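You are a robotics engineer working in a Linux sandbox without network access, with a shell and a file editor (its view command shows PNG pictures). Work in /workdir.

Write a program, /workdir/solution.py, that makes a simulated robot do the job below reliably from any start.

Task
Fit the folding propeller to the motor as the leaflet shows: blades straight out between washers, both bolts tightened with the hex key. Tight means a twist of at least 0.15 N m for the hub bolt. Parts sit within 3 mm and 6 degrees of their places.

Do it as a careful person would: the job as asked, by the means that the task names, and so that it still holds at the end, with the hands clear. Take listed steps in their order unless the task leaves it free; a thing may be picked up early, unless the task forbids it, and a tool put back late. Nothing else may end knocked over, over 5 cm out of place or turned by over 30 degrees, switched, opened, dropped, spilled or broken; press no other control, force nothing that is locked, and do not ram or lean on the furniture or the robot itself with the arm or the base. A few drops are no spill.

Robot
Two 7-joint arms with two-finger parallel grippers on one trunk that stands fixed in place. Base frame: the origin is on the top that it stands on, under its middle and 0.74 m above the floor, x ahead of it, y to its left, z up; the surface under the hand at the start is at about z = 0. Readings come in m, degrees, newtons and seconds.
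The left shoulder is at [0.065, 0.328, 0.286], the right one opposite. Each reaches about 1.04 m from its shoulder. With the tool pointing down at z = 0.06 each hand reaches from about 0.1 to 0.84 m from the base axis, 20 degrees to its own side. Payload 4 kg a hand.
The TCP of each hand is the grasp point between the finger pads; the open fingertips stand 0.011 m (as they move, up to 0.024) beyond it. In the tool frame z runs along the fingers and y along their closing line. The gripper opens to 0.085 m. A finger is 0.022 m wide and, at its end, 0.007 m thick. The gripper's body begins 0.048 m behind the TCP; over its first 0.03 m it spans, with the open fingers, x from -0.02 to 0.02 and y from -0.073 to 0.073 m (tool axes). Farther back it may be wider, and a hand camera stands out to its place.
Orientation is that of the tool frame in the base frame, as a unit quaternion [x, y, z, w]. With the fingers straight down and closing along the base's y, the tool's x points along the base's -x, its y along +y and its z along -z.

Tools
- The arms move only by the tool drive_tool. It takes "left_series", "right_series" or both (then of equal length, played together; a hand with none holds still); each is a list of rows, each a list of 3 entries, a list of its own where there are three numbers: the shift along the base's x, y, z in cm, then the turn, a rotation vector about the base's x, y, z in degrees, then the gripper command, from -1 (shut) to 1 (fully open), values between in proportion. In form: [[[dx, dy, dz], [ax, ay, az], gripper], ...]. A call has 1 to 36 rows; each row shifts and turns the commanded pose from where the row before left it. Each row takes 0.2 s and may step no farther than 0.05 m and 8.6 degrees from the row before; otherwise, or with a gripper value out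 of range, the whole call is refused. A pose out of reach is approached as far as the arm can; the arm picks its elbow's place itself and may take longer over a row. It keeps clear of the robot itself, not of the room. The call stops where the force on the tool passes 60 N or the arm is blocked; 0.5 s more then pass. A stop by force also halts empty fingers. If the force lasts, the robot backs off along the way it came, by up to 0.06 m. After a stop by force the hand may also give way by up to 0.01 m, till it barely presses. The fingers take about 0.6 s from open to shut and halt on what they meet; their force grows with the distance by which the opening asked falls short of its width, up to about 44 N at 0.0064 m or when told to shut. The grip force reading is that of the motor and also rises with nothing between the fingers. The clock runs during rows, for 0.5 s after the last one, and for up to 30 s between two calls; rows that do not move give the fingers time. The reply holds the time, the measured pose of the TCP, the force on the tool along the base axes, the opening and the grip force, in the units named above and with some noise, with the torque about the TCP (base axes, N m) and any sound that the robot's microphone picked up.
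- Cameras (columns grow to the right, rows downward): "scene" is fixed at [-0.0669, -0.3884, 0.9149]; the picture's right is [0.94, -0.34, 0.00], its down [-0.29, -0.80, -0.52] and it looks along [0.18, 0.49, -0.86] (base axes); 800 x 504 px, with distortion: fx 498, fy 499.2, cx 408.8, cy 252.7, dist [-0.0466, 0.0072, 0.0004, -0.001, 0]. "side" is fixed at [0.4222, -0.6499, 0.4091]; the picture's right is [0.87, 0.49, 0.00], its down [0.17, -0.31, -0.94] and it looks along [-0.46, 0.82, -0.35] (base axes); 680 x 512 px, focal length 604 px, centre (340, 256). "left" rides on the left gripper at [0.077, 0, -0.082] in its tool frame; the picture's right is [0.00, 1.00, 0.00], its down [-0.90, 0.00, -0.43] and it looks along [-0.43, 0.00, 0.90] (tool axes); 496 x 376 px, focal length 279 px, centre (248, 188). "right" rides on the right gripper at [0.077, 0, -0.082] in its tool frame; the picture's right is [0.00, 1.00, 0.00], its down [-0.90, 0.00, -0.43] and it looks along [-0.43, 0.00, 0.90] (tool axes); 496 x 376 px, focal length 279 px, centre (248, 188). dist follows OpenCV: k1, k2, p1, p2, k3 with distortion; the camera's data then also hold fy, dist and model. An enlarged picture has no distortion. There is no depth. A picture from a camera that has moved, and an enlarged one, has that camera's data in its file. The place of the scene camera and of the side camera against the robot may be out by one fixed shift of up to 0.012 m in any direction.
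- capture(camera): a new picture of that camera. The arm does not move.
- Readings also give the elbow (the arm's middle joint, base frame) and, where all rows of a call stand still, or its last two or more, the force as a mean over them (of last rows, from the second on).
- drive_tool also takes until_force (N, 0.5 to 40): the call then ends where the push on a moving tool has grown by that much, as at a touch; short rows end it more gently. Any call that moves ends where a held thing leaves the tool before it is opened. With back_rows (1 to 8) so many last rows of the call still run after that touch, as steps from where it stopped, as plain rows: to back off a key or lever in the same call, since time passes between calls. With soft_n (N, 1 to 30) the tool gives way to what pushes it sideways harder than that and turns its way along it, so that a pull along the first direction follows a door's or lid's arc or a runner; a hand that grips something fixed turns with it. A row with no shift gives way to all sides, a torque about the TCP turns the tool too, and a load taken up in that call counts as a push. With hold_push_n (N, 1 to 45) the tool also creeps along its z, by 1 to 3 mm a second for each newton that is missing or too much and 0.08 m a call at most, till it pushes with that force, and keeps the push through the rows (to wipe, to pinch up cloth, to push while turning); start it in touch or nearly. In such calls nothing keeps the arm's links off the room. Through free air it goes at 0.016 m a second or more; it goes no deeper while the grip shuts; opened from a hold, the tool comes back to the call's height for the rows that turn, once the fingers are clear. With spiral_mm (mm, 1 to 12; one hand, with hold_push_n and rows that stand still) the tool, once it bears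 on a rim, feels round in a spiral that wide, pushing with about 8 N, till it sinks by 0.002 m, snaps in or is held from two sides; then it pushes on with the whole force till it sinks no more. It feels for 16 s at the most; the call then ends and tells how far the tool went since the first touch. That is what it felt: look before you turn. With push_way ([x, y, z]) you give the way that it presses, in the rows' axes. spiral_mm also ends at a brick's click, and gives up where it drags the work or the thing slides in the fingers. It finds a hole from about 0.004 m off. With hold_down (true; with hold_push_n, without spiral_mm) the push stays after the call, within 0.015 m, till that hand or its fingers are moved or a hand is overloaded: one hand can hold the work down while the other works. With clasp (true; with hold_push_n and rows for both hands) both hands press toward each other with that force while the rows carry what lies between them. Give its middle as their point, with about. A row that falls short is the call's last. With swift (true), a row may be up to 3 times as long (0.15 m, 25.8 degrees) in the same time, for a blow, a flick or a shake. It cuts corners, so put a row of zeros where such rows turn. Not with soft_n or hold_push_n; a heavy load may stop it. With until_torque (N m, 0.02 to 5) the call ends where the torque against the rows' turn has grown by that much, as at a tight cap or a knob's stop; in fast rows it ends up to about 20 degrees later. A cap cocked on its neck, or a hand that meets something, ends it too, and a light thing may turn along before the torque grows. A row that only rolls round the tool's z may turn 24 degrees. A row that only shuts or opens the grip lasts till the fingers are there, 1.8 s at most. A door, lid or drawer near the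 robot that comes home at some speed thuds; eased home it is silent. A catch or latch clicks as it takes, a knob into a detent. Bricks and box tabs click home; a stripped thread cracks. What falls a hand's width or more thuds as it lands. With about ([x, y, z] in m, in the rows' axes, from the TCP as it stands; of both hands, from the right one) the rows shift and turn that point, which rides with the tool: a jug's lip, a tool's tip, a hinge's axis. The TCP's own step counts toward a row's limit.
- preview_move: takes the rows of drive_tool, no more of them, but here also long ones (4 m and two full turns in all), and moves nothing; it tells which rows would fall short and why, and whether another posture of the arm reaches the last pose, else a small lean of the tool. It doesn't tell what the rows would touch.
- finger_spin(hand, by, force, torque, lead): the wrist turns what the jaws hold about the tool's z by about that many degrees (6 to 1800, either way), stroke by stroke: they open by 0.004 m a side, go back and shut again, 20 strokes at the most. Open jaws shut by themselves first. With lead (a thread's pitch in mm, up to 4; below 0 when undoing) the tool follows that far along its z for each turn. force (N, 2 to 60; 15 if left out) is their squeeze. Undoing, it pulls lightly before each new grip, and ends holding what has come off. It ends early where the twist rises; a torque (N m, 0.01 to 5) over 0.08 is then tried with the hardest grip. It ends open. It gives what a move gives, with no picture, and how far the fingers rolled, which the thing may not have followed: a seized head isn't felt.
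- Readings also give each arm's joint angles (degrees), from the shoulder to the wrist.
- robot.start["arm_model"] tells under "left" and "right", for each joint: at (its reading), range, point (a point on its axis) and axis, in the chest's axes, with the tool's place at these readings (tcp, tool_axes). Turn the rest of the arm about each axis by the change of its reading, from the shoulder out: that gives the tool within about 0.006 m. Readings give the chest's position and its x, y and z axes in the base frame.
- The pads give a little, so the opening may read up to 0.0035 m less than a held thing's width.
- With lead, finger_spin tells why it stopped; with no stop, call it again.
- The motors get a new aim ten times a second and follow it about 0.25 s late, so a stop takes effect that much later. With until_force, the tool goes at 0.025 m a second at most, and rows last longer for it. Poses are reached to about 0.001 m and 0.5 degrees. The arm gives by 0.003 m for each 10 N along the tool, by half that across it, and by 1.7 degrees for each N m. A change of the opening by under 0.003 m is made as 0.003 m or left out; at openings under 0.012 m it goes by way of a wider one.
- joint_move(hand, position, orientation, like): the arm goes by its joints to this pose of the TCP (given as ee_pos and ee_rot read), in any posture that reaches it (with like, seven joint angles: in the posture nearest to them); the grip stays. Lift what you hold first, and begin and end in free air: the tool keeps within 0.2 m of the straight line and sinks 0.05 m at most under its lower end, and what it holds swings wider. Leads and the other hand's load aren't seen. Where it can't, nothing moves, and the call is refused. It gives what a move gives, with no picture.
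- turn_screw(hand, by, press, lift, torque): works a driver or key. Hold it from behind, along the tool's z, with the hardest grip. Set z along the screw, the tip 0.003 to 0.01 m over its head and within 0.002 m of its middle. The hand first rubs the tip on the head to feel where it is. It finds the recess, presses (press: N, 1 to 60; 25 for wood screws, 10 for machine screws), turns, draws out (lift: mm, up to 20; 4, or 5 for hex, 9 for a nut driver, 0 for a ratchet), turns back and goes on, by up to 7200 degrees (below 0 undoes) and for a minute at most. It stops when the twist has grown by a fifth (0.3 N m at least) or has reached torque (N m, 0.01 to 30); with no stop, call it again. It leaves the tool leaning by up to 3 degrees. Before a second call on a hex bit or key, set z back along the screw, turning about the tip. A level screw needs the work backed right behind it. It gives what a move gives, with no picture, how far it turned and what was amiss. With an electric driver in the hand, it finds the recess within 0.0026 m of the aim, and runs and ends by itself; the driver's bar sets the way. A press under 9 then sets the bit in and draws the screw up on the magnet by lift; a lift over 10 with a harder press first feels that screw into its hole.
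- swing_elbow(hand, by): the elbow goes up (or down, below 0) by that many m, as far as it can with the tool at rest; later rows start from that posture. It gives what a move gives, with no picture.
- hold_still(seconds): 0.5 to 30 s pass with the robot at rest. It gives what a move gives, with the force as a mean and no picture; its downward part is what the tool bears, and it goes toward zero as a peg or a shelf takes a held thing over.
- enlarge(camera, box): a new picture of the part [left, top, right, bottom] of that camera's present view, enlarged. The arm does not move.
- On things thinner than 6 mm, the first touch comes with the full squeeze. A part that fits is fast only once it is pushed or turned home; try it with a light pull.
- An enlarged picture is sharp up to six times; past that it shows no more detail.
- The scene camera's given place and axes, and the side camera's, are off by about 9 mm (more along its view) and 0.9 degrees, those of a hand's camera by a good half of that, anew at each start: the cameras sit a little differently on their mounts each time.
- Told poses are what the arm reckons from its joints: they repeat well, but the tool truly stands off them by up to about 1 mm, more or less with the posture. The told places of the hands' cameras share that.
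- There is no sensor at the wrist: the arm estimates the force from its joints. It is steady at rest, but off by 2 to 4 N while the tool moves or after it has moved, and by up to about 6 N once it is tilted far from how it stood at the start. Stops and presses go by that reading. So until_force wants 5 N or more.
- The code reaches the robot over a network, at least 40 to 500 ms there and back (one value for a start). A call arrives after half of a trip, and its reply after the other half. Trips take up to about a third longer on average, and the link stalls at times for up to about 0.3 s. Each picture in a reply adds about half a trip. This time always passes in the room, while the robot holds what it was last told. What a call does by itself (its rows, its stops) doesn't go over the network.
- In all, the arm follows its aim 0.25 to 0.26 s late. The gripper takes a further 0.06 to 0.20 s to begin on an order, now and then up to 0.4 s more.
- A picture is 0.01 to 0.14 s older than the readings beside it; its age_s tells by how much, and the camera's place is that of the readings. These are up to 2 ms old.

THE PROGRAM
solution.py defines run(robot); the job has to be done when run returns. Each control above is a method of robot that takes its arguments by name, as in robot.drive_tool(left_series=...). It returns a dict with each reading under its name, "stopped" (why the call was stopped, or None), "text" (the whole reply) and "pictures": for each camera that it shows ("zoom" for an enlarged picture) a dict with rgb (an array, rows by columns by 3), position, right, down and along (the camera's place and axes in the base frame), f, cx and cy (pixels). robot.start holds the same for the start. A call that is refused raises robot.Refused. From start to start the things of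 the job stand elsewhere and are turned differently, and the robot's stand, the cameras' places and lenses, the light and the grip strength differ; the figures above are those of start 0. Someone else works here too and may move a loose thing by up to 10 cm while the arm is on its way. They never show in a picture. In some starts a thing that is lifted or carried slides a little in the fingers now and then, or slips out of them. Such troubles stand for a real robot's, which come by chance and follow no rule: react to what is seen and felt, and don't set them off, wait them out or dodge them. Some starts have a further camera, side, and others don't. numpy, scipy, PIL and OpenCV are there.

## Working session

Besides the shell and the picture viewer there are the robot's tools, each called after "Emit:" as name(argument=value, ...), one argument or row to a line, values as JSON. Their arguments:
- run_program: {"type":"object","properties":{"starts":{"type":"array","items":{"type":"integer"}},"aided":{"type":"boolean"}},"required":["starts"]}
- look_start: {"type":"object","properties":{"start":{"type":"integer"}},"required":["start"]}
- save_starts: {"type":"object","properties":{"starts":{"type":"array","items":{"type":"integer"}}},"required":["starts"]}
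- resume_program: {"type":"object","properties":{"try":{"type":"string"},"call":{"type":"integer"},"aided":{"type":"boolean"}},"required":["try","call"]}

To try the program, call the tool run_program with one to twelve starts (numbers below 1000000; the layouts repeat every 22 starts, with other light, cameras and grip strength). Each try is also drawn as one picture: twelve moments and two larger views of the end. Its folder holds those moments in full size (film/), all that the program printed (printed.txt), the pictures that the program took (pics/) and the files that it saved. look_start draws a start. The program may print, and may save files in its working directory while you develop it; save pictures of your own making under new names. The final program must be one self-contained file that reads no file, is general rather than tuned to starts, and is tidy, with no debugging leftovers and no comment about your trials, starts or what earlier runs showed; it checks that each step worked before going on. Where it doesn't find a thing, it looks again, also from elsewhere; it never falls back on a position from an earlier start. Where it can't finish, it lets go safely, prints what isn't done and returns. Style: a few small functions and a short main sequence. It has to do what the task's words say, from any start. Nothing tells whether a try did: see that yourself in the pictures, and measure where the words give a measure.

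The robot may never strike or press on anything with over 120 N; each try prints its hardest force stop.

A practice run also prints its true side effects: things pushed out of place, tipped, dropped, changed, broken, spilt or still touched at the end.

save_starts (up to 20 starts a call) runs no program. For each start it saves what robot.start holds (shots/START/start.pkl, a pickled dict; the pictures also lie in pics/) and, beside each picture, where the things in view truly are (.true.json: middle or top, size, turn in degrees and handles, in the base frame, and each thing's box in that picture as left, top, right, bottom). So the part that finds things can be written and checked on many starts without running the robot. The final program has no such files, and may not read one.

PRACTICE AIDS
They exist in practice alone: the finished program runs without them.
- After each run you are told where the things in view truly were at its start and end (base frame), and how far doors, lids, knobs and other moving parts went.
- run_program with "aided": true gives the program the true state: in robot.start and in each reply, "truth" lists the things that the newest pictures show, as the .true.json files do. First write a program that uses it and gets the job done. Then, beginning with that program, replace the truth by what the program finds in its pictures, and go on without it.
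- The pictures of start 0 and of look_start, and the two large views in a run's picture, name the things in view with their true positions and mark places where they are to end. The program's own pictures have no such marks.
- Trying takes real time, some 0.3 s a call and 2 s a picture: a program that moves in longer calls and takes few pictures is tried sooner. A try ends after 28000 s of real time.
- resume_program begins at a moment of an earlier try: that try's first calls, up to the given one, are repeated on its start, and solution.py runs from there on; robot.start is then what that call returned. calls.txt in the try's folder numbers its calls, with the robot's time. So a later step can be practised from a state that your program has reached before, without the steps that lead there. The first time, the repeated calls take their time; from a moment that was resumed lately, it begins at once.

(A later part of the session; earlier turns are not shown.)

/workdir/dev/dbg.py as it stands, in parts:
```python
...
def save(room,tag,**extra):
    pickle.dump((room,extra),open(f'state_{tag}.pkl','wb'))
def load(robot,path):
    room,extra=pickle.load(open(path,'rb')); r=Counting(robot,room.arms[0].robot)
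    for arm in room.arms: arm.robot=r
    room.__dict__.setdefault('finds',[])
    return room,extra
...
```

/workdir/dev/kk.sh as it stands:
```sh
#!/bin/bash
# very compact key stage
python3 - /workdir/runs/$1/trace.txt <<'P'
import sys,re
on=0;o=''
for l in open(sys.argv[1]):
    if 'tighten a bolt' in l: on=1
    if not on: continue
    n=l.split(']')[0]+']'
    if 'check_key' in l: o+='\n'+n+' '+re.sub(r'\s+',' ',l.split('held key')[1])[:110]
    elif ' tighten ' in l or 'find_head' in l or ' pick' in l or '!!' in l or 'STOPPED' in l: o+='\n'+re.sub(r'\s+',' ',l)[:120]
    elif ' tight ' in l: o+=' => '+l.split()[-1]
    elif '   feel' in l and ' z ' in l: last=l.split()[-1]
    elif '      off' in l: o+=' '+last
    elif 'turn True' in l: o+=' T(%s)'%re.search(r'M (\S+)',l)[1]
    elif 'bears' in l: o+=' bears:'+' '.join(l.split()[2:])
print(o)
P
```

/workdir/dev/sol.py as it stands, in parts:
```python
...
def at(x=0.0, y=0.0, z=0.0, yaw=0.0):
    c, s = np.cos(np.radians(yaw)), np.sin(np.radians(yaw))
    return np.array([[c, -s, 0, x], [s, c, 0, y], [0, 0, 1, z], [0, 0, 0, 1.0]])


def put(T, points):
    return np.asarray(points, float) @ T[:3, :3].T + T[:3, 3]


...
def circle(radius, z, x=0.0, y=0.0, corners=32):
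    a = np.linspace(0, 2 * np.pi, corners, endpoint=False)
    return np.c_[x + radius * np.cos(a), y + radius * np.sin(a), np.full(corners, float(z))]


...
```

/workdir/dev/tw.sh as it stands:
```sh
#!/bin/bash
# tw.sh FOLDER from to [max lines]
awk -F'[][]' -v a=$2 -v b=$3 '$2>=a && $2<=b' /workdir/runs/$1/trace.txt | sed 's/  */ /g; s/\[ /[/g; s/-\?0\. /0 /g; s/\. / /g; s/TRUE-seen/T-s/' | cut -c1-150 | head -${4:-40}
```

Emit:
resume_program(
  try="071_start17",
  call=196,
  aided=true,
)

```text
start 17: the program ran to its end; ended at 392 s after 3 calls; force stops 0; side effects: none; picture: runs/072_start17/film.png
truly, at the start (base frame, m): propeller blade middle [0.076, 0.54, 0.007], turned -19.0 degrees; nylon washer middle [0.055, -0.075, 0.016], turned -90.0 degrees; nylon washer middle [0.102, -0.075, 0.016], turned -90.0 degrees; propeller blade middle [0.119, 0.742, 0.007], turned 127.0 degrees; nylon washer middle [0.055, -0.125, 0.016], turned -90.0 degrees; nylon washer middle [0.102, -0.125, 0.016], turned -90.0 degrees; clamp plate middle [0.208, 0.027, 0.004], turned -138.0 degrees; hub bolt middle [0.145, -0.075, 0.015], turned -90.0 degrees; hub bolt middle [0.145, -0.125, 0.015], turned -90.0 degrees; t-handle hex key middle [0.205, -0.1, 0.066], turned -90.0 degrees; washer carton middle [0.545, 0.755, 0.035], turned -86.0 degrees; leaflet middle [0.374, 0.343, 0.133], turned -74.0 degrees
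truly, at the end (base frame, m): propeller blade middle [0.155, 0.113, 0.061], turned -90.0 degrees; propeller blade middle [0.155, 0.386, 0.061], turned 90.0 degrees; nylon washer middle [0.155, 0.277, 0.066], turned 113.0 degrees; nylon washer middle [0.155, 0.223, 0.066], turned 101.0 degrees; clamp plate middle [0.208, 0.027, 0.004], turned -138.0 degrees; hub bolt middle [0.145, -0.075, 0.015], turned -90.0 degrees; hub bolt middle [0.145, -0.125, 0.015], turned -90.0 degrees; leaflet middle [0.371, 0.341, 0.133], turned -75.0 degrees; t-handle hex key middle [0.205, -0.1, 0.066], turned -90.0 degrees
{'time': 390.8, 'left_ee_pos': [0.4483, 0.1801, 0.2727], 'left_ee_rot': [0.817, -0.546, 0.129, 0.131], 'left_ft_force': [1.2, 0.4, -0.8], 'left_moment': [0.1, 0.14, -0.29], 'left_finger_gap': 0.0468, 'left_grasp_force': 0.3, 'left_joint angles': [12.1, 11.7, 7.3, 104.1, -25.2, 60.8, 74.3], 'left_elbow': [0.146, 0.317, 0.6979]}

scene [('clamp plate', [0.208, 0.027, 0.004], -138), ('leaflet', [0.371, 0.341, 0.133], -75)]
side [('clamp plate', [0.208, 0.027, 0.004], -138), ('leaflet', [0.371, 0.341, 0.133], -75)]
left [('clamp plate', [0.208, 0.027, 0.004], -138), ('leaflet', [0.371, 0.341, 0.133], -75)]
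```

```bash
cd /workdir/runs/072_start17; python3 -c "
from PIL import Image
a=Image.open('scene_now.png'); b=Image.open('side_now.png')
im=Image.new('RGB',(a.width+b.width,max(a.height,b.height))); im.paste(a,(0,0)); im.paste(b,(a.width,0)); im.save('/tmp/a.png')"
```

```text
(no output)
```

View /tmp/a.png

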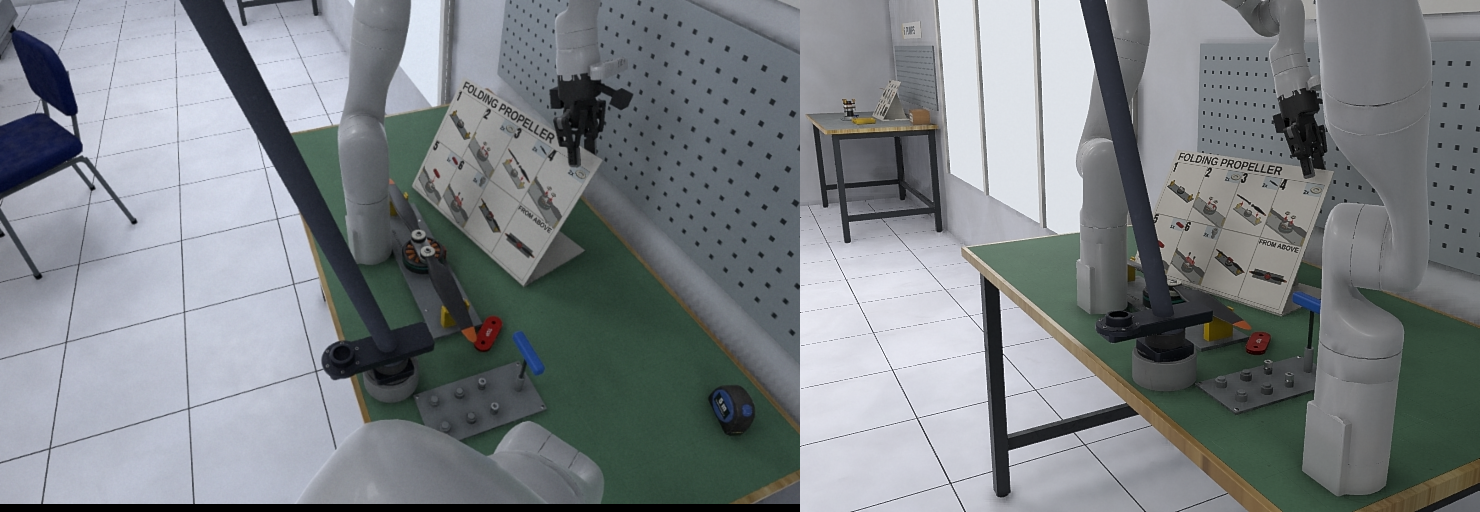

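Emit:
resume_program(
  try="071_start17",
  call=197,
  aided=true,
)

```text
start 17: the program ran to its end; ended at 393 s after 3 calls; force stops 1, the hardest at 84 N; side effects: folding prop leaflet is still touched; picture: runs/073_start17/film.png
truly, at the start (base frame, m): propeller blade middle [0.076, 0.54, 0.007], turned -19.0 degrees; nylon washer middle [0.055, -0.075, 0.016], turned -90.0 degrees; nylon washer middle [0.102, -0.075, 0.016], turned -90.0 degrees; propeller blade middle [0.119, 0.742, 0.007], turned 127.0 degrees; nylon washer middle [0.055, -0.125, 0.016], turned -90.0 degrees; nylon washer middle [0.102, -0.125, 0.016], turned -90.0 degrees; clamp plate middle [0.208, 0.027, 0.004], turned -138.0 degrees; hub bolt middle [0.145, -0.075, 0.015], turned -90.0 degrees; hub bolt middle [0.145, -0.125, 0.015], turned -90.0 degrees; t-handle hex key middle [0.205, -0.1, 0.066], turned -90.0 degrees; washer carton middle [0.545, 0.755, 0.035], turned -86.0 degrees; leaflet middle [0.374, 0.343, 0.133], turned -74.0 degrees
truly, at the end (base frame, m): propeller blade middle [0.155, 0.113, 0.061], turned -90.0 degrees; propeller blade middle [0.155, 0.386, 0.061], turned 90.0 degrees; nylon washer middle [0.155, 0.277, 0.066], turned 113.0 degrees; nylon washer middle [0.155, 0.223, 0.066], turned 101.0 degrees; clamp plate middle [0.208, 0.027, 0.004], turned -138.0 degrees; hub bolt middle [0.145, -0.075, 0.015], turned -90.0 degrees; hub bolt middle [0.145, -0.125, 0.015], turned -90.0 degrees; leaflet middle [0.365, 0.309, 0.133], turned -90.0 degrees; t-handle hex key middle [0.205, -0.1, 0.066], turned -90.0 degrees; tape measure middle [0.52, -0.27, 0.033], turned -107.0 degrees
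{'time': 392.5, 'left_ee_pos': [0.4039, 0.1115, 0.2257], 'left_ee_rot': [-0.693, 0.695, -0.107, -0.157], 'left_ft_force': [1.8, -1.0, 3.2], 'left_moment': [0.27, 0.1, -0.35], 'left_finger_gap': 0.0468, 'left_grasp_force': 0.0, 'left_joint angles': [8.0, 17.1, -10.0, 107.2, -23.1, 55.6, 85.9], 'left_elbow': [0.183, 0.318, 0.6879]}
, 0.6411]
chest position: [0.0001, -0.0, 0.2858]
chest axes: [[1.0, 0.0, 0.0], [0.0, 1.0, 0.0], [0.0, 0.0, 1.0]]
stops so far: 1, the hardest at 84 N
stopped (left hand): the force on the tool passed its limit at 84 N (the readings are from after the stop); the commanded pose is now the measured one
scene [('clamp plate', [0.208, 0.027, 0.004], -138), ('leaflet', [0.364, 0.309, 0.133], -90)]
side [('clamp plate', [0.208, 0.027, 0.004], -138), ('leaflet', [0.365, 0.309, 0.133], -90)]
left [('clamp plate', [0.208, 0.027, 0.004], -138), ('leaflet', [0.365, 0.309, 0.133], -90)]
```

```bash
cd /workdir/runs/073_start17; python3 -c "
from PIL import Image
a=Image.open('scene_now.png'); b=Image.open('side_now.png')
im=Image.new('RGB',(a.width+b.width,max(a.height,b.height))); im.paste(a,(0,0)); im.paste(b,(a.width,0)); im.save('/tmp/a.png')"
```

```text
(no output)
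```

View /tmp/a.png

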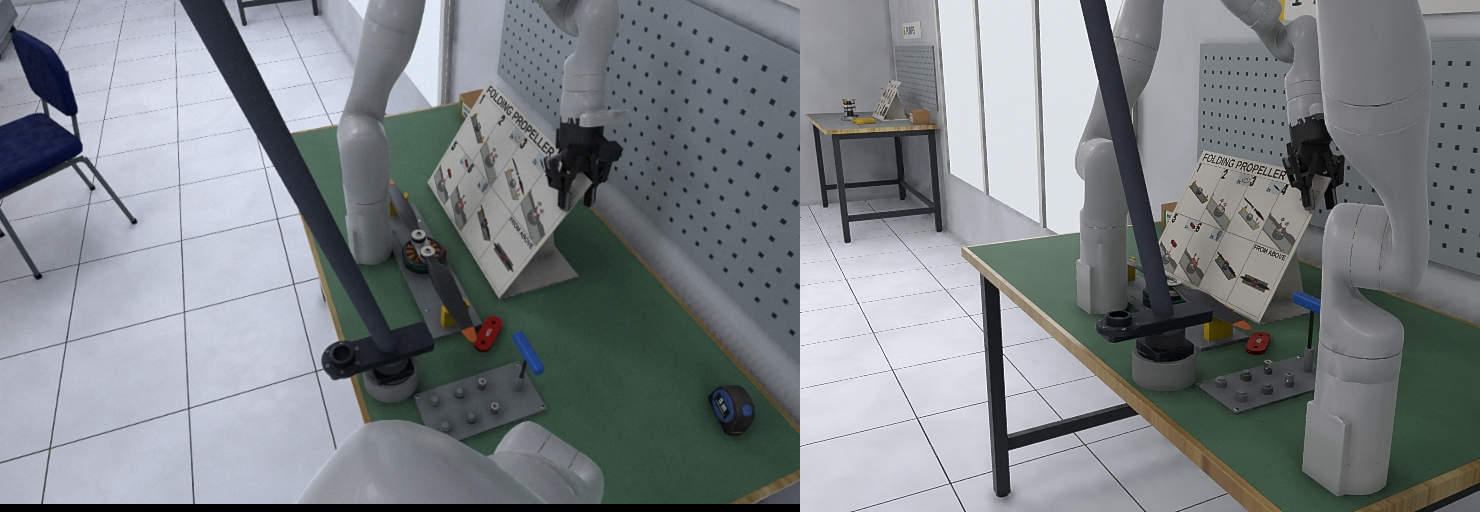

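```bash
cd /workdir/runs/072_start17; ls pics | head; python3 - <<'EOF'
import json,glob,numpy as np,cv2
def cam(f):
    j=json.load(open(f)); return j
fs=sorted(glob.glob('pics/*.json')); 
S=cam([f for f in fs if 'scene' in f and 'true' not in f][-1]); D=cam([f for f in fs if 'side' in f and 'true' not in f][-1])
def ray(j,p):
    K=np.array([[j['f'],0,j['cx']],[0,j.get('fy',j['f']),j['cy']],[0,0,1]]); 
    x,y=cv2.undistortPoints(np.float64([[p]]),K,np.array(j.get('dist',[0]*5),float))[0,0]
    return 1000*np.array(j['position']), x*np.array(j['right'])+y*np.array(j['down'])+np.array(j['along'])
def tri(a,b):
    (o,u),(p,v)=ray(S,a),ray(D,b); t=np.linalg.lstsq(np.c_[u,-v],p-o,rcond=None)[0]; return (o+t[0]*u).round(),(p+t[1]*v).round()
print('top right',tri((602,155),(533,170))); print('top left',tri((465,80),(377,152))); print('bottom right',tri((525,287),(483,313)))
for n,p,z in (('bl',(413,190),0),('br',(525,287),0),('foot',(584,251),0),('tr',(602,155),265),('tl',(465,80),265)):
    o,u=ray(S,p); print(n,(o+u*(z-o[2])/u[2]).round())
import pickle
for f in sorted(glob.glob('/workdir/shots/*/pics/*scene.true.json'))[:22]:
    for t in json.load(open(f)) if isinstance(json.load(open(f)),list) else json.load(open(f)).get('things',[]):
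        if t['name']=='leaflet': print(f.split('/')[3],t.get('size'),end='; ')
EOF
```

```text
234_scene.json
234_scene.png
235_side.json
235_side.png
236_left.json
236_left.png
top right (array([522., 217., 258.]), array([531., 209., 257.]))
top left (array([398., 621., 257.]), array([406., 615., 253.]))
bottom right (array([358., 150.,  -6.]), array([362., 145.,  -6.]))
bl [239. 556.   0.]
br [354. 145.   0.]
foot [541. 202.   0.]
tr [514. 208. 265.]
tl [390. 605. 265.]
0 [0.42, 0.193, 0.265]; 10 [0.42, 0.193, 0.265]; 11 [0.42, 0.193, 0.265]; 14 [0.42, 0.193, 0.265]; 15 [0.42, 0.193, 0.265]; 17 [0.42, 0.193, 0.265]; 2 [0.42, 0.193, 0.265]; 22 [0.42, 0.193, 0.265]; 24 [0.42, 0.193, 0.265]; 25 [0.42, 0.193, 0.265]; 26 [0.42, 0.193, 0.265]; 27 [0.42, 0.193, 0.265]; 28 [0.42, 0.193, 0.265]; 3 [0.42, 0.193, 0.265]; 
```

```bash
cd /workdir/runs/072_start17; python3 - <<'EOF'
import json,glob,numpy as np,cv2
S=json.load(open('pics/234_scene.json')); D=json.load(open('pics/235_side.json'))
def proj(j,P):
    R=np.array([j['right'],j['down'],j['along']]); K=np.array([[j['f'],0,j['cx']],[0,j.get('fy',j['f']),j['cy']],[0,0,1]])
    return cv2.projectPoints((np.float64(P)-1000*np.array(j['position']))@R.T,np.zeros(3),np.zeros(3),K,np.array(j.get('dist',[0]*5),float))[0][:,0]
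L=[[338,116,0],[222,520,0],[400,571,265],[516,167,265]]
ims=[]
for j,f in ((S,'scene'),(D,'side')):
    im=cv2.imread(f+'_now.png'); im=cv2.resize(im,None,fx=2,fy=2)
    cv2.polylines(im,[(2*proj(j,L)).astype(int)],True,(0,0,255),1)
    for p in 2*proj(j,[[208,27,8],[155,277,67],[155,223,67],[205,-100,127],[448,180,273]]): cv2.circle(im,tuple(p.astype(int).tolist()),4,(0,255,255),1)
    ims.append(im[100:800,700:1350] if f=='scene' else im[100:800,550:1200])
cv2.imwrite('/tmp/a.png',np.hstack(ims))
EOF
```

```text
(no output)
```

View /tmp/a.png

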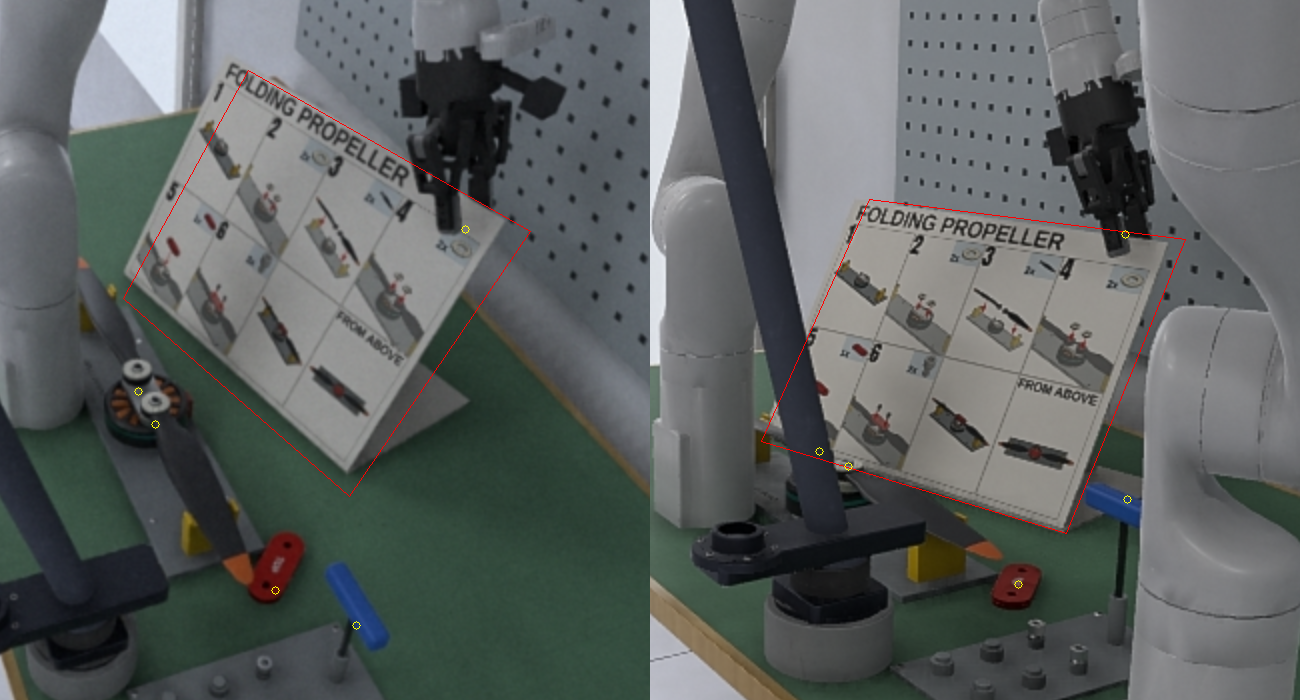

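```bash
cd /workdir/runs/071_start17; ls pics | head -24 | grep png | tr '\n' ' '; python3 - <<'EOF'
import json,glob,sys,numpy as np,cv2
sys.path.insert(0,'/workdir/dev')
from sol import at,put
T=at(374,343,0,16)@at(-96.5)
ims=[]
for f in sorted(glob.glob('pics/*left.png')+glob.glob('pics/*right.png'))[:12]:
    j=json.load(open(f[:-3]+'json')); R=np.array([j['right'],j['down'],j['along']])
    def proj(P): 
        p=(put(T,P)-1000*np.array(j['position']))@R.T; return p[:,:2]/p[:,2:]*j['f']+[j['cx'],j['cy']],p[:,2].min()
    im=cv2.resize(cv2.imread(f),None,fx=1.3,fy=1.3)
    c,d=proj([[100,0,130]])
    if d<50 or not(0<c[0,0]<496 and -80<c[0,1]<376): continue
    for top,col in ((185,(0,0,255)),(139,(0,255,255))):
        cv2.polylines(im,[(1.3*proj([[0,-210,0],[0,210,0],[top,210,265],[top,-210,265]])[0]).astype(int)],True,col,1)
    ims.append(im)
ims=ims[:4]; ims+=[0*ims[0]]*(len(ims)%2)
cv2.imwrite('/tmp/a.png',np.vstack([np.hstack(ims[i:i+2]) for i in range(0,len(ims),2)]))
EOF
```

```text
000_left.png 000_right.png 000_scene.png 000_side.png 003_left.png 007_zoom.png 008_right.png 011_zoom.png 020_left.png 026_left.png 037_right.png 044_right.png 
```

View /tmp/a.png

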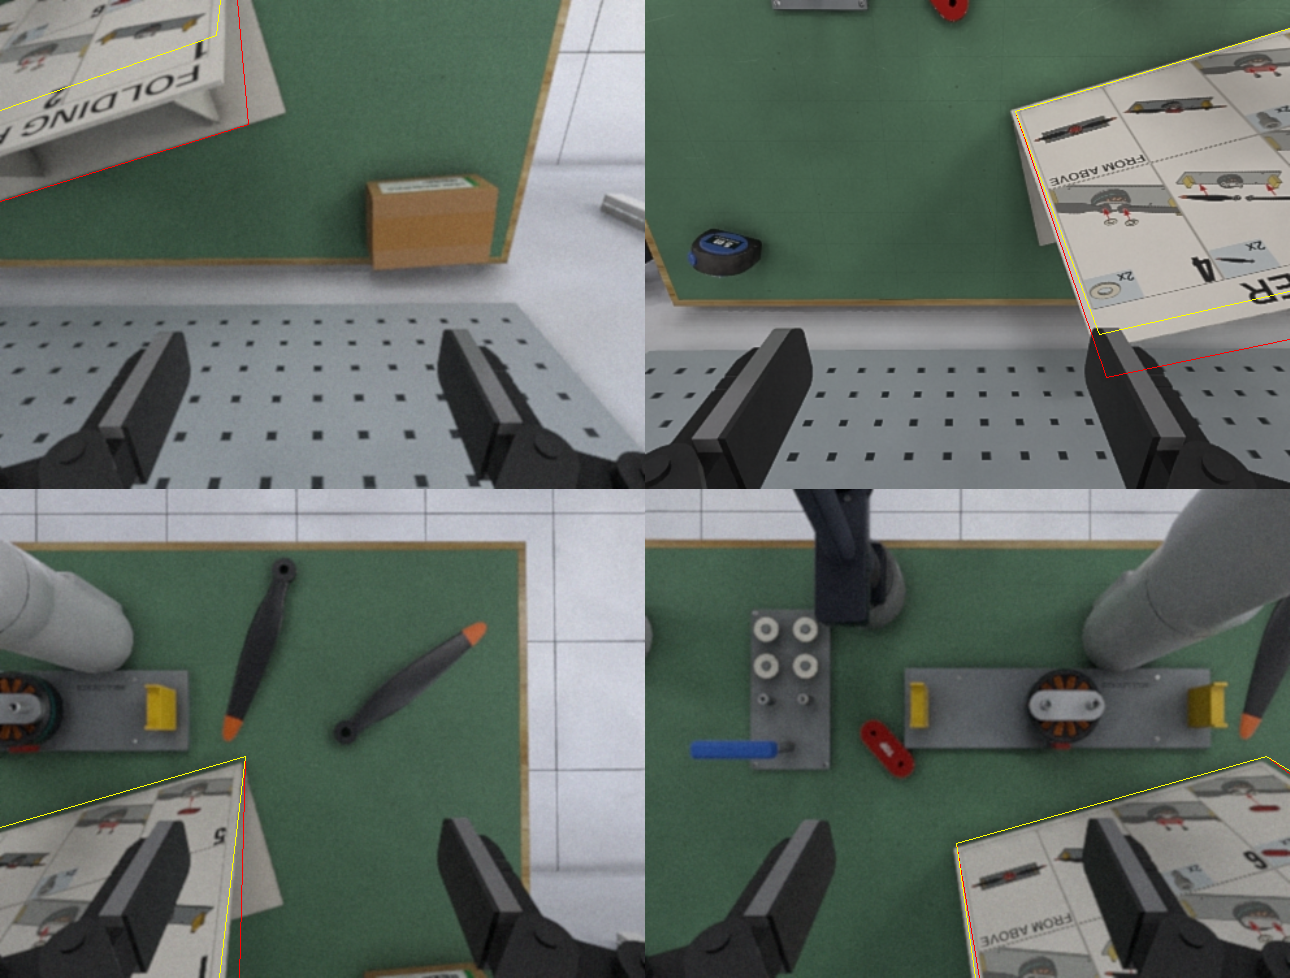

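```bash
cd /workdir/runs/071_start17; python3 - <<'EOF'
import json,glob,sys,numpy as np,cv2
sys.path.insert(0,'/workdir/dev')
from sol import at,put,inv
T=at(374,343,0,16)@at(-96.5)
def ray(f,p):
    j=json.load(open('pics/'+f+'.json')); R=np.array([j['right'],j['down'],j['along']]); p=np.array(p)/1.3
    return put(inv(T),1000*np.array(j['position'])), inv(T)[:3,:3]@(R.T@np.r_[(p-[j['cx'],j['cy']])/j['f'],1])
for f,p in (('020_left',(222,83)),('020_left',(100,121)),('026_left',(555,323)),('026_left',(640,304))):
    o,u=ray(f,p); print(f,o.round(),[(o+u*(z-o[2])/u[2]).round() for z in (255,265,275)])
o,u=ray('020_left',(285,113)); print('foot',(o-u*o[2]/u[2]).round())
EOF
```

```text
020_left [  1. 314. 474.] [array([-110.,  283.,  255.]), array([-105.,  284.,  265.]), array([-100.,  286.,  275.])]
020_left [  1. 314. 474.] [array([-109.,  206.,  255.]), array([-104.,  211.,  265.]), array([-99., 216., 275.])]
026_left [-134. -157.  474.] [array([-51., -35., 255.]), array([-55., -41., 265.]), array([-58., -46., 275.])]
026_left [-134. -157.  474.] [array([-48.,  17., 255.]), array([-52.,   9., 265.]), array([-56.,   1., 275.])]
foot [-179.  316.    0.]
```

```bash
cd /workdir/runs/071_start17; python3 - <<'EOF'
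import json,glob,sys,numpy as np,cv2
sys.path.insert(0,'/workdir/dev')
from sol import at,put,inv
T=at(374,343,0,16)@at(-96.5)
def ray(f,p):
    j=json.load(open('pics/'+f+'.json')); R=np.array([j['right'],j['down'],j['along']]); p=np.array(p)/1.3
    return put(inv(T),1000*np.array(j['position'])), inv(T)[:3,:3]@(R.T@np.r_[(p-[j['cx'],j['cy']])/j['f'],1])
for f,p in (('000_left',(222,83)),('000_left',(100,121)),('000_right',(555,323)),('000_right',(640,304))):
    o,u=ray(f,p); print(f,o.round(),[(o+u*(z-o[2])/u[2]).round() for z in (255,265,275)])
o,u=ray('000_left',(285,113)); print('foot',(o-u*o[2]/u[2]).round())
EOF
```

```text
000_left [170. 258. 396.] [array([164., 223., 255.]), array([165., 226., 265.]), array([165., 228., 275.])]
000_left [170. 258. 396.] [array([163., 175., 255.]), array([164., 181., 265.]), array([164., 187., 275.])]
000_right [ -59. -256.  403.] [array([  84., -175.,  255.]), array([  74., -180.,  265.]), array([  65., -186.,  275.])]
000_right [ -59. -256.  403.] [array([  83., -135.,  255.]), array([  74., -143.,  265.]), array([  64., -151.,  275.])]
foot [197. 210.   0.]
```

```bash
cd /workdir; cat dev/kk.sh | head -5; dev/tw.sh 071_start17 359 470 60 | grep -v "feel\|aside" | cut -c1-130
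```

```text
#!/bin/bash
# very compact key stage
python3 - /workdir/runs/$1/trace.txt <<'P'
import sys,re
on=0;o=''
[359] #59 look_down_on blade q0.96 n225 [0.5 0 -0.1 0 0 -0.1] T-s [0 -1.3 0.4] yaw -0.0 tilt 0.0
[359] inspected [1, 2, 3, 4, 5, 6, 7, 8, 9, 10]
[359] STEP 15 tighten a bolt 10 t 699 cpu 51
[359] pick hex key r m-9.8 t-8 yaw-90 at [204 -100 5.] w 18 30.0
[362] #60 look_again hex key q0.81 n135 [0.3 -0.5 -0.1 0 0 0.1] T-s [0.6 0.4 0.1] yaw 0.2 tilt 0.0
[367] gap 18.0
[371] #61 line_up clamp plate q0.90 n125 [-0.8 1.1 0 0 0 0.2] T-s [0.8 -0.9 0.2] yaw -0.5 tilt 0.0
[373] #62 check_key_hold held key q0.99 n148 [-0.8 0 -0.3 0 0.2 0.2] T-s [1 0.2 0.4] yaw -0.0 tilt 0.0
[375] off [-0.1 -0.2] tip [7.9 0.2 128.1] sl 0.2
[378] off [-0.5 1.3] tip [8.1 0.2 127.6] sl 0.3
[381] #63 find_head bolt head q1.00 n57 [0.4 -0.9 0 0 0 0 ] 
[381] tighten 60 [154.4 276.9] floor 74.8 top 88.5
[383] off [-0.7 0.7] tip [8.1 0.2 127.6] sl 0.3
[386] off [-1 0.1] tip [8.1 0.2 127.6] sl 0.2
[389] off [0.1 0.2] tip [7.2 0.2 127.7] sl 0.3
[392] off [-0.9 0.1] tip [7.6 1 127.7] sl 0.2
[395] off [0.4 0.8] tip [8.5 1 127.6] sl 0.2
[396] turn False yaw -68 z 84.9 M 0.00 F [-1 -1 -1.] gap 18.0
[400] off [0.1 0 ] tip [8.7 0.6 127.5] sl 0.1
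[401] turn False yaw -68 z 83.3 M -0.09 F [0 0 -1.] gap 18.0
[404] off [0 -0.2] tip [8.7 0.6 127.5] sl 0.1
[405] turn False yaw -68 z 83.1 M 0.03 F [0 0 -3.] gap 18.0
[408] off [-0.2 0 ] tip [8.7 0.7 127.5] sl 0.1
[409] turn False yaw -68 z 82.8 M -0.03 F [-1 1 -2.] gap 18.0
[412] off [0.2 -0.1] tip [8.6 0.7 127.5] sl 0.1
[413] turn False yaw -68 z 82.6 M 0.03 F [-1 2 -4.] gap 18.0
[416] off [0.3 -0.1] tip [8.7 0.7 127.5] sl 0.0
[417] turn False yaw -68 z 82.5 M 0.12 F [0 2 -3.] gap 18.0
[420] off [0 0.5] tip [8.9 0.8 127.5] sl 0.1
[421] turn False yaw -68 z 82.2 M 0.10 F [0 0 -4.] gap 18.0
[424] off [-0.3 -0.2] tip [8.9 0.5 127.5] sl 0.2
[425] turn False yaw -68 z 81.9 M -0.04 F [-1 0 -3.] gap 18.0
[428] off [-0.1 -0.1] tip [8.7 0.6 127.5] sl 0.0
[429] turn False yaw -68 z 81.7 M 0.16 F [1 0 -3.] gap 18.0
[432] off [0.3 0.1] tip [8.7 0.7 127.5] sl 0.1
[433] turn False yaw -68 z 81.8 M 0.05 F [0 2 -3.] gap 18.0
[436] off [-0.2 0.2] tip [8.8 0.6 127.5] sl 0.1
[437] turn False yaw -68 z 81.7 M 0.00 F [-1 1 -5.] gap 18.0
[440] off [0 0.2] tip [8.7 0.5 127.5] sl 0.1
[441] turn False yaw -68 z 81.3 M -0.03 F [-1 2 -6.] gap 18.0
```

```bash
cd /workdir; dev/tw.sh 071_start5 367 420 30 | grep -v "look_down\|inspect\|fallen" | cut -c1-130;  dev/tw.sh 071_start5 655 720 50 | grep -v "look_down\|inspect" | cut -c1-130
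```

```text
[367] STEP 11 tighten a bolt 10 t 727 cpu 78
[367] pick hex key r m-9.7 t-8 yaw-90 at [206 -100 5.] w 18 30.0
[370] #69 look_again hex key q0.80 n133 [-1.6 -0.5 -0.1 0 0 0.3] T-s [0.4 0.4 0.1] yaw 0.0 tilt 0.0
[373] feel False short -0.1 F [-1 -2 1.] 
[375] STOPPED drive_tool stopped in row 4 (right hand): the held thing left the tool; the commanded pose is now the measured one
[375] !! in pick : a hex key is lost
[375] search hex key [205 -100 145.]
[390] #71 round hex key 5 face True slant 2 T-s [-2 0.1 0.3] yaw -0.3 tilt 2.0
[390] found [207 -102 100.] slant 2 T-s [-2 0.1 0.3] yaw -0.3 tilt 2.0
[397] STEP 12 put the key in its tube 10 t 780 cpu 86
[397] pick hex key l m-9.1 t-17 yaw91 at [210 -99 5.] w 18 30.0
[408] #75 look_again hex key q0.95 n134 [0 4.9 -0.5 1.7 0 0.2] T-s [-2 -3 0.8] yaw -0.4 tilt 2.0
[411] feel False short 0.1 F [0 2 1.] 
[413] STOPPED drive_tool stopped in row 5 (left hand): the held thing left the tool; the commanded pose is now the measured one
[413] !! in pick : a hex key is lost
[413] search hex key [208 -100 148.]
[655] #111 look_again hex key q0.91 n121 [1.1 3.1 -0.1 0 0 0 ] T-s [-0.6 -3.2 0.2] yaw 0.3 tilt 2.0
[655] STEP 19 tighten a bolt 10 t 1286 cpu 130
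[655] pick hex key l m-14.3 t-25 yaw90 at [207 -96 5.] w 18 30.0
[657] #112 look_again hex key q0.70 n113 [-0.1 0.3 0 0 0 0 ] T-s [-0.5 -3.5 0.2] yaw 0.2 tilt 2.0
[660] feel False short 0.5 F [2 -1 1.] 
[662] STOPPED drive_tool stopped in row 5 (left hand): the held thing left the tool; the commanded pose is now the measured one
[662] !! in pick : a hex key is lost
[662] search hex key [206 -96 160.]
[669] #114 fallen hex key q0.67 3 [201 -78 4.] slant 12.4 T-s [0.9 -11 2.3] yaw -0.0 tilt 2.0
[679] #115 round hex key 5 face True slant 7 T-s [-0.9 -5.7 2 ] yaw 0.2 tilt 2.0
[679] found [207 -100 98.] slant 7 T-s [-0.9 -5.7 2 ] yaw 0.2 tilt 2.0
[687] STEP 20 put the key in its tube 10 t 1338 cpu 138
[687] !! in fit_part : neither arm can bring a hex key to its place
[687] STEP 21 put the key in its tube 10 t 1338 cpu 138
[687] !! in fit_part : neither arm can bring a hex key to its place
[687] STEP 22 put the key in its tube 10 t 1338 cpu 138
[687] !! in fit_part : neither arm can bring a hex key to its place
[687] STEP 23 put the key in its tube 10 t 1338 cpu 138
[687] pick hex key l m-18.0 t-1 yaw-92 at [204 -89 4.] w 18 30.0
[693] #119 look_again hex key q0.76 n131 [-1.6 -9.3 1.1 -4.3 0.3 -0.1] T-s [0.5 -1 0.5] yaw 0.3 tilt 2.0
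[693] !! in pick : the hex key has moved
[693] STEP 24 put the key in its tube 10 t 1359 cpu 139
[693] STEP 25 tighten a bolt 10 t 1359 cpu 139
[693] pick hex key l m-14.3 t-11 yaw88 at [202 -98 5.] w 18 30.0
[696] #120 look_again hex key q0.92 n110 [1.7 4.2 -0.6 1.1 -0.9 0.4] T-s [-0.3 -4.1 1.1] yaw -0.1 tilt 2.0
[699] feel False short -0.3 F [1 0 0.] 
[701] gap 18.0
[706] #121 line_up clamp plate q0.97 n118 [-1.8 -0.5 0 0 0 -0.1] T-s [0.6 0.2 -0.2] yaw 0.0 tilt 0.0
[708] #122 check_key_hold held key q0.94 n157 [3.9 1.7 2.1 0.8 -1.5 0 ] T-s [0.7 0.5 -0.7] yaw -0.1 tilt 2.0
[710] feel True short 8.4 F [0 -1 2.] z 74.7
[710] off [-0.1 -0.4] tip [12.7 -0.6 124.5] sl 0.2
[713] feel True short 9.1 F [-2 0 0.] z 88.4
[713] off [0 -0.5] tip [12.6 -0.6 124.9] sl 0.2
[716] #123 find_head bolt head q1.00 n59 [0.1 0 0 0 0 0 ] 
[716] tighten 60 [154.6 276.8] floor 74.3 top 88.4
[718] feel True short 6.6 F [-1 -1 2.] z 87.2
[718] off [1.2 -0.4] tip [12.6 -0.6 124.9] sl 0.4
[719] turn False yaw -68 z 85.3 M 0.04 F [0 3 1.] gap 18.0
[720] feel False short 2.5 F [0 3 7.] z 83.6
```

```bash
cd /workdir; dev/kk.sh 071_start17 | cut -c1-700 | head -40
```

```text
[359] STEP 15 tighten a bolt 10 t 699 cpu 51 
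[359] pick hex key r m-9.8 t-8 yaw-90 at [ 204. -100. 5.] w 18 30.0 
[373]  q0.99 n148 [-0.8 -0. -0.3 0. 0.2 0.2] TRUE-seen [1. 0.2 0.4] yaw -0.0 tilt 0.0  74.3 88.5
[381] #63 find_head bolt head q1.00 n57 [ 0.4 -0.9 0. 0. 0. -0. ] 
[381] tighten 60 [154.4 276.9] floor 74.8 top 88.5  88.5 88.6 88.5 88.6 87.2 83.4 83.3 83.2 83.0 82.8 82.4 82.1 82.0 81.9 81.6 81.5 81.2 81.2 80.8 80.5 80.6 80.1 80.2 79.8 79.7 87.8 => False
[486]  q0.92 n155 [ 2.5 -0.8 -4.2 0.1 -1.1 -0.6] TRUE-seen [1. 0. 0.6] yaw 0.6 tilt 2.0  74.2 84.3
[494] #66 find_head bolt head q1.00 n60 [ 0.4 -0.6 0. 0. 0. 0. ] 
[494] tighten 60 [154.5 276.8] floor 74.8 top 84.3  83.5 80.5 89.1 => False
[512]  q0.99 n150 [-0.1 3. -4.9 1.1 -0.1 0.7] TRUE-seen [0.6 0.6 0. ] yaw -0.7 tilt 1.0 
[518] STEP 16 tighten a bolt 10 t 1002 cpu 59 
[518] pick hex key r m-10.7 t-8 yaw-90 at [ 204. -100. 5.] w 18 30.0 
[531]  q0.98 n150 [-1. -0.3 -0.1 -0.1 0.1 0.2] TRUE-seen [ 0.8 -0.1 0.2] yaw -0.1 tilt 0.0  74.2 84.1
[539] #73 find_head bolt head q1.00 n60 [ 0.5 0.2 0. -0. 0. 0. ] 
[539] tighten 60 [154.4 277.2] floor 74.8 top 84.1  84.1 84.3 84.1 84.2 84.2 82.8 79.3 78.9 78.7 78.6 78.0 78.1 77.7 77.5 82.2 82.2 82.2 82.1 82.0 77.2 T(0.09) bears:True M 0.10 => True
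[618]  q0.98 n150 [-0.3 -0.8 -0.2 0. -0.1 -0.1] TRUE-seen [ 0.4 0.8 -0.1] yaw -0.0 tilt 0.0  79.2 79.1
[626] #76 find_head bolt head q0.45 n60 [-0.3 -3.7 0. 0. 0. -0. ] 
[633]  q0.99 n153 [-0.4 7.4 -0.6 2.8 0.3 0.2] TRUE-seen [0.8 0.8 0. ] yaw 0.1 tilt 3.0 
[639] !! in key_round : a bolt is lost 
[649] STEP 18 tighten a bolt 10 t 1223 cpu 68 
[649] pick hex key r m-9.9 t-8 yaw-91 at [ 204. -103. 5.] w 18 30.0 
[663]  q0.81 n153 [ 0.9 5.1 0.9 2.1 -0.6 -0.1] TRUE-seen [0.8 0.4 0.3] yaw 0.3 tilt 2.0 
[665]  q0.87 n154 [ 0.9 4.7 0.4 2. -0.6 -0.2] TRUE-seen [0.2 0.7 0.1] yaw 0.4 tilt 2.0 
[667]  q0.95 n154 [ 0.8 4.7 0.3 2.1 -0.6 -0.1] TRUE-seen [0.7 1.3 0.2] yaw 0.3 tilt 2.0  73.8 88.8
[675] #89 find_head bolt head q1.00 n55 [ 0.2 0.1 0. -0. -0. 0. ] 
[675] tighten 180 [154.5 222.9] floor 74.6 top 88.8  87.4 83.8 83.1 82.3 81.8 81.2 80.6 79.9 79.2 82.1 81.2 T(0.55) bears:True M 0.24 => False
[728]  q0.77 n158 [-1.6 -1.2 -3.8 2.1 0.9 1. ] TRUE-seen [0.5 0.8 0.2] yaw -0.8 tilt 2.0 
[730]  q0.86 n155 [-1.7 -1.5 -4.3 3.7 1.1 0.5] TRUE-seen [0.6 3.1 0.6] yaw -0.4 tilt 3.0 
[732]  q0.96 n157 [-1.6 -1.4 -3.9 2. 1.1 0.3] TRUE-seen [0.8 1.3 0.2] yaw -0.1 tilt 3.0  73.7 82.5
[740] #94 find_head bolt head q1.00 n60 [ 0.8 0.5 0. -0. 0. 0. ] 
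[740] tighten 180 [154.7 223.1] floor 74.6 top 82.5  82.6 82.5 82.5 82.5 81.2 T(0.20) bears:True M 0.10 => False
[763]  q0.90 n155 [-0.2 -0.3 -0.6 0.2 -0.1 -0.1] TRUE-seen [0.7 1.4 0.3] yaw 0.1 tilt 1.0  73.9 82.4
[771] #97 find_head bolt head q1.00 n60 [ 0.5 0.1 0. -0. 0. 0. ] 
[771] tighten 180 [154.8 222.6] floor 74.6 top 82.4  82.7 82.7 82.8 82.7 82.8 82.8 82.9 82.8 82.6 82.7 82.7 82.7 82.8 82.7 82.7 82.6 82.9 => False
[828]  q0.99 n161 [ 0.5 8.5 -4.4 3.2 -0.3 -0.1] TRUE-seen [-0.1 0.8 -0.1] yaw -0.2 tilt 4.0 
[834] STEP 19 tighten a bolt 10 t 1578 cpu 83 
[834] pick hex key r m-10.6 t-8 yaw-91 at [ 204. -100. 5.] w 18 30.0 
[847]  q0.84 n150 [ 0.5 -0.9 -0. -0.2 -0.6 -0.5] TRUE-seen [0.1 1.2 0.2] yaw 0.3 tilt 1.0 
[849]  q0.84 n148 [ 0.2 -0.8 0.1 -0.3 -0.4 -0.1] TRUE-seen [0.8 0.7 0.5] yaw -0.1 tilt 1.0 
[851]  q0.97 n150 [ 0.3 -0.7 0.2 -0.3 -0.6 -0.3] TRUE-seen [0.7 0.6 0.5] yaw 0.2 tilt 1.0  73.6 82.9
```

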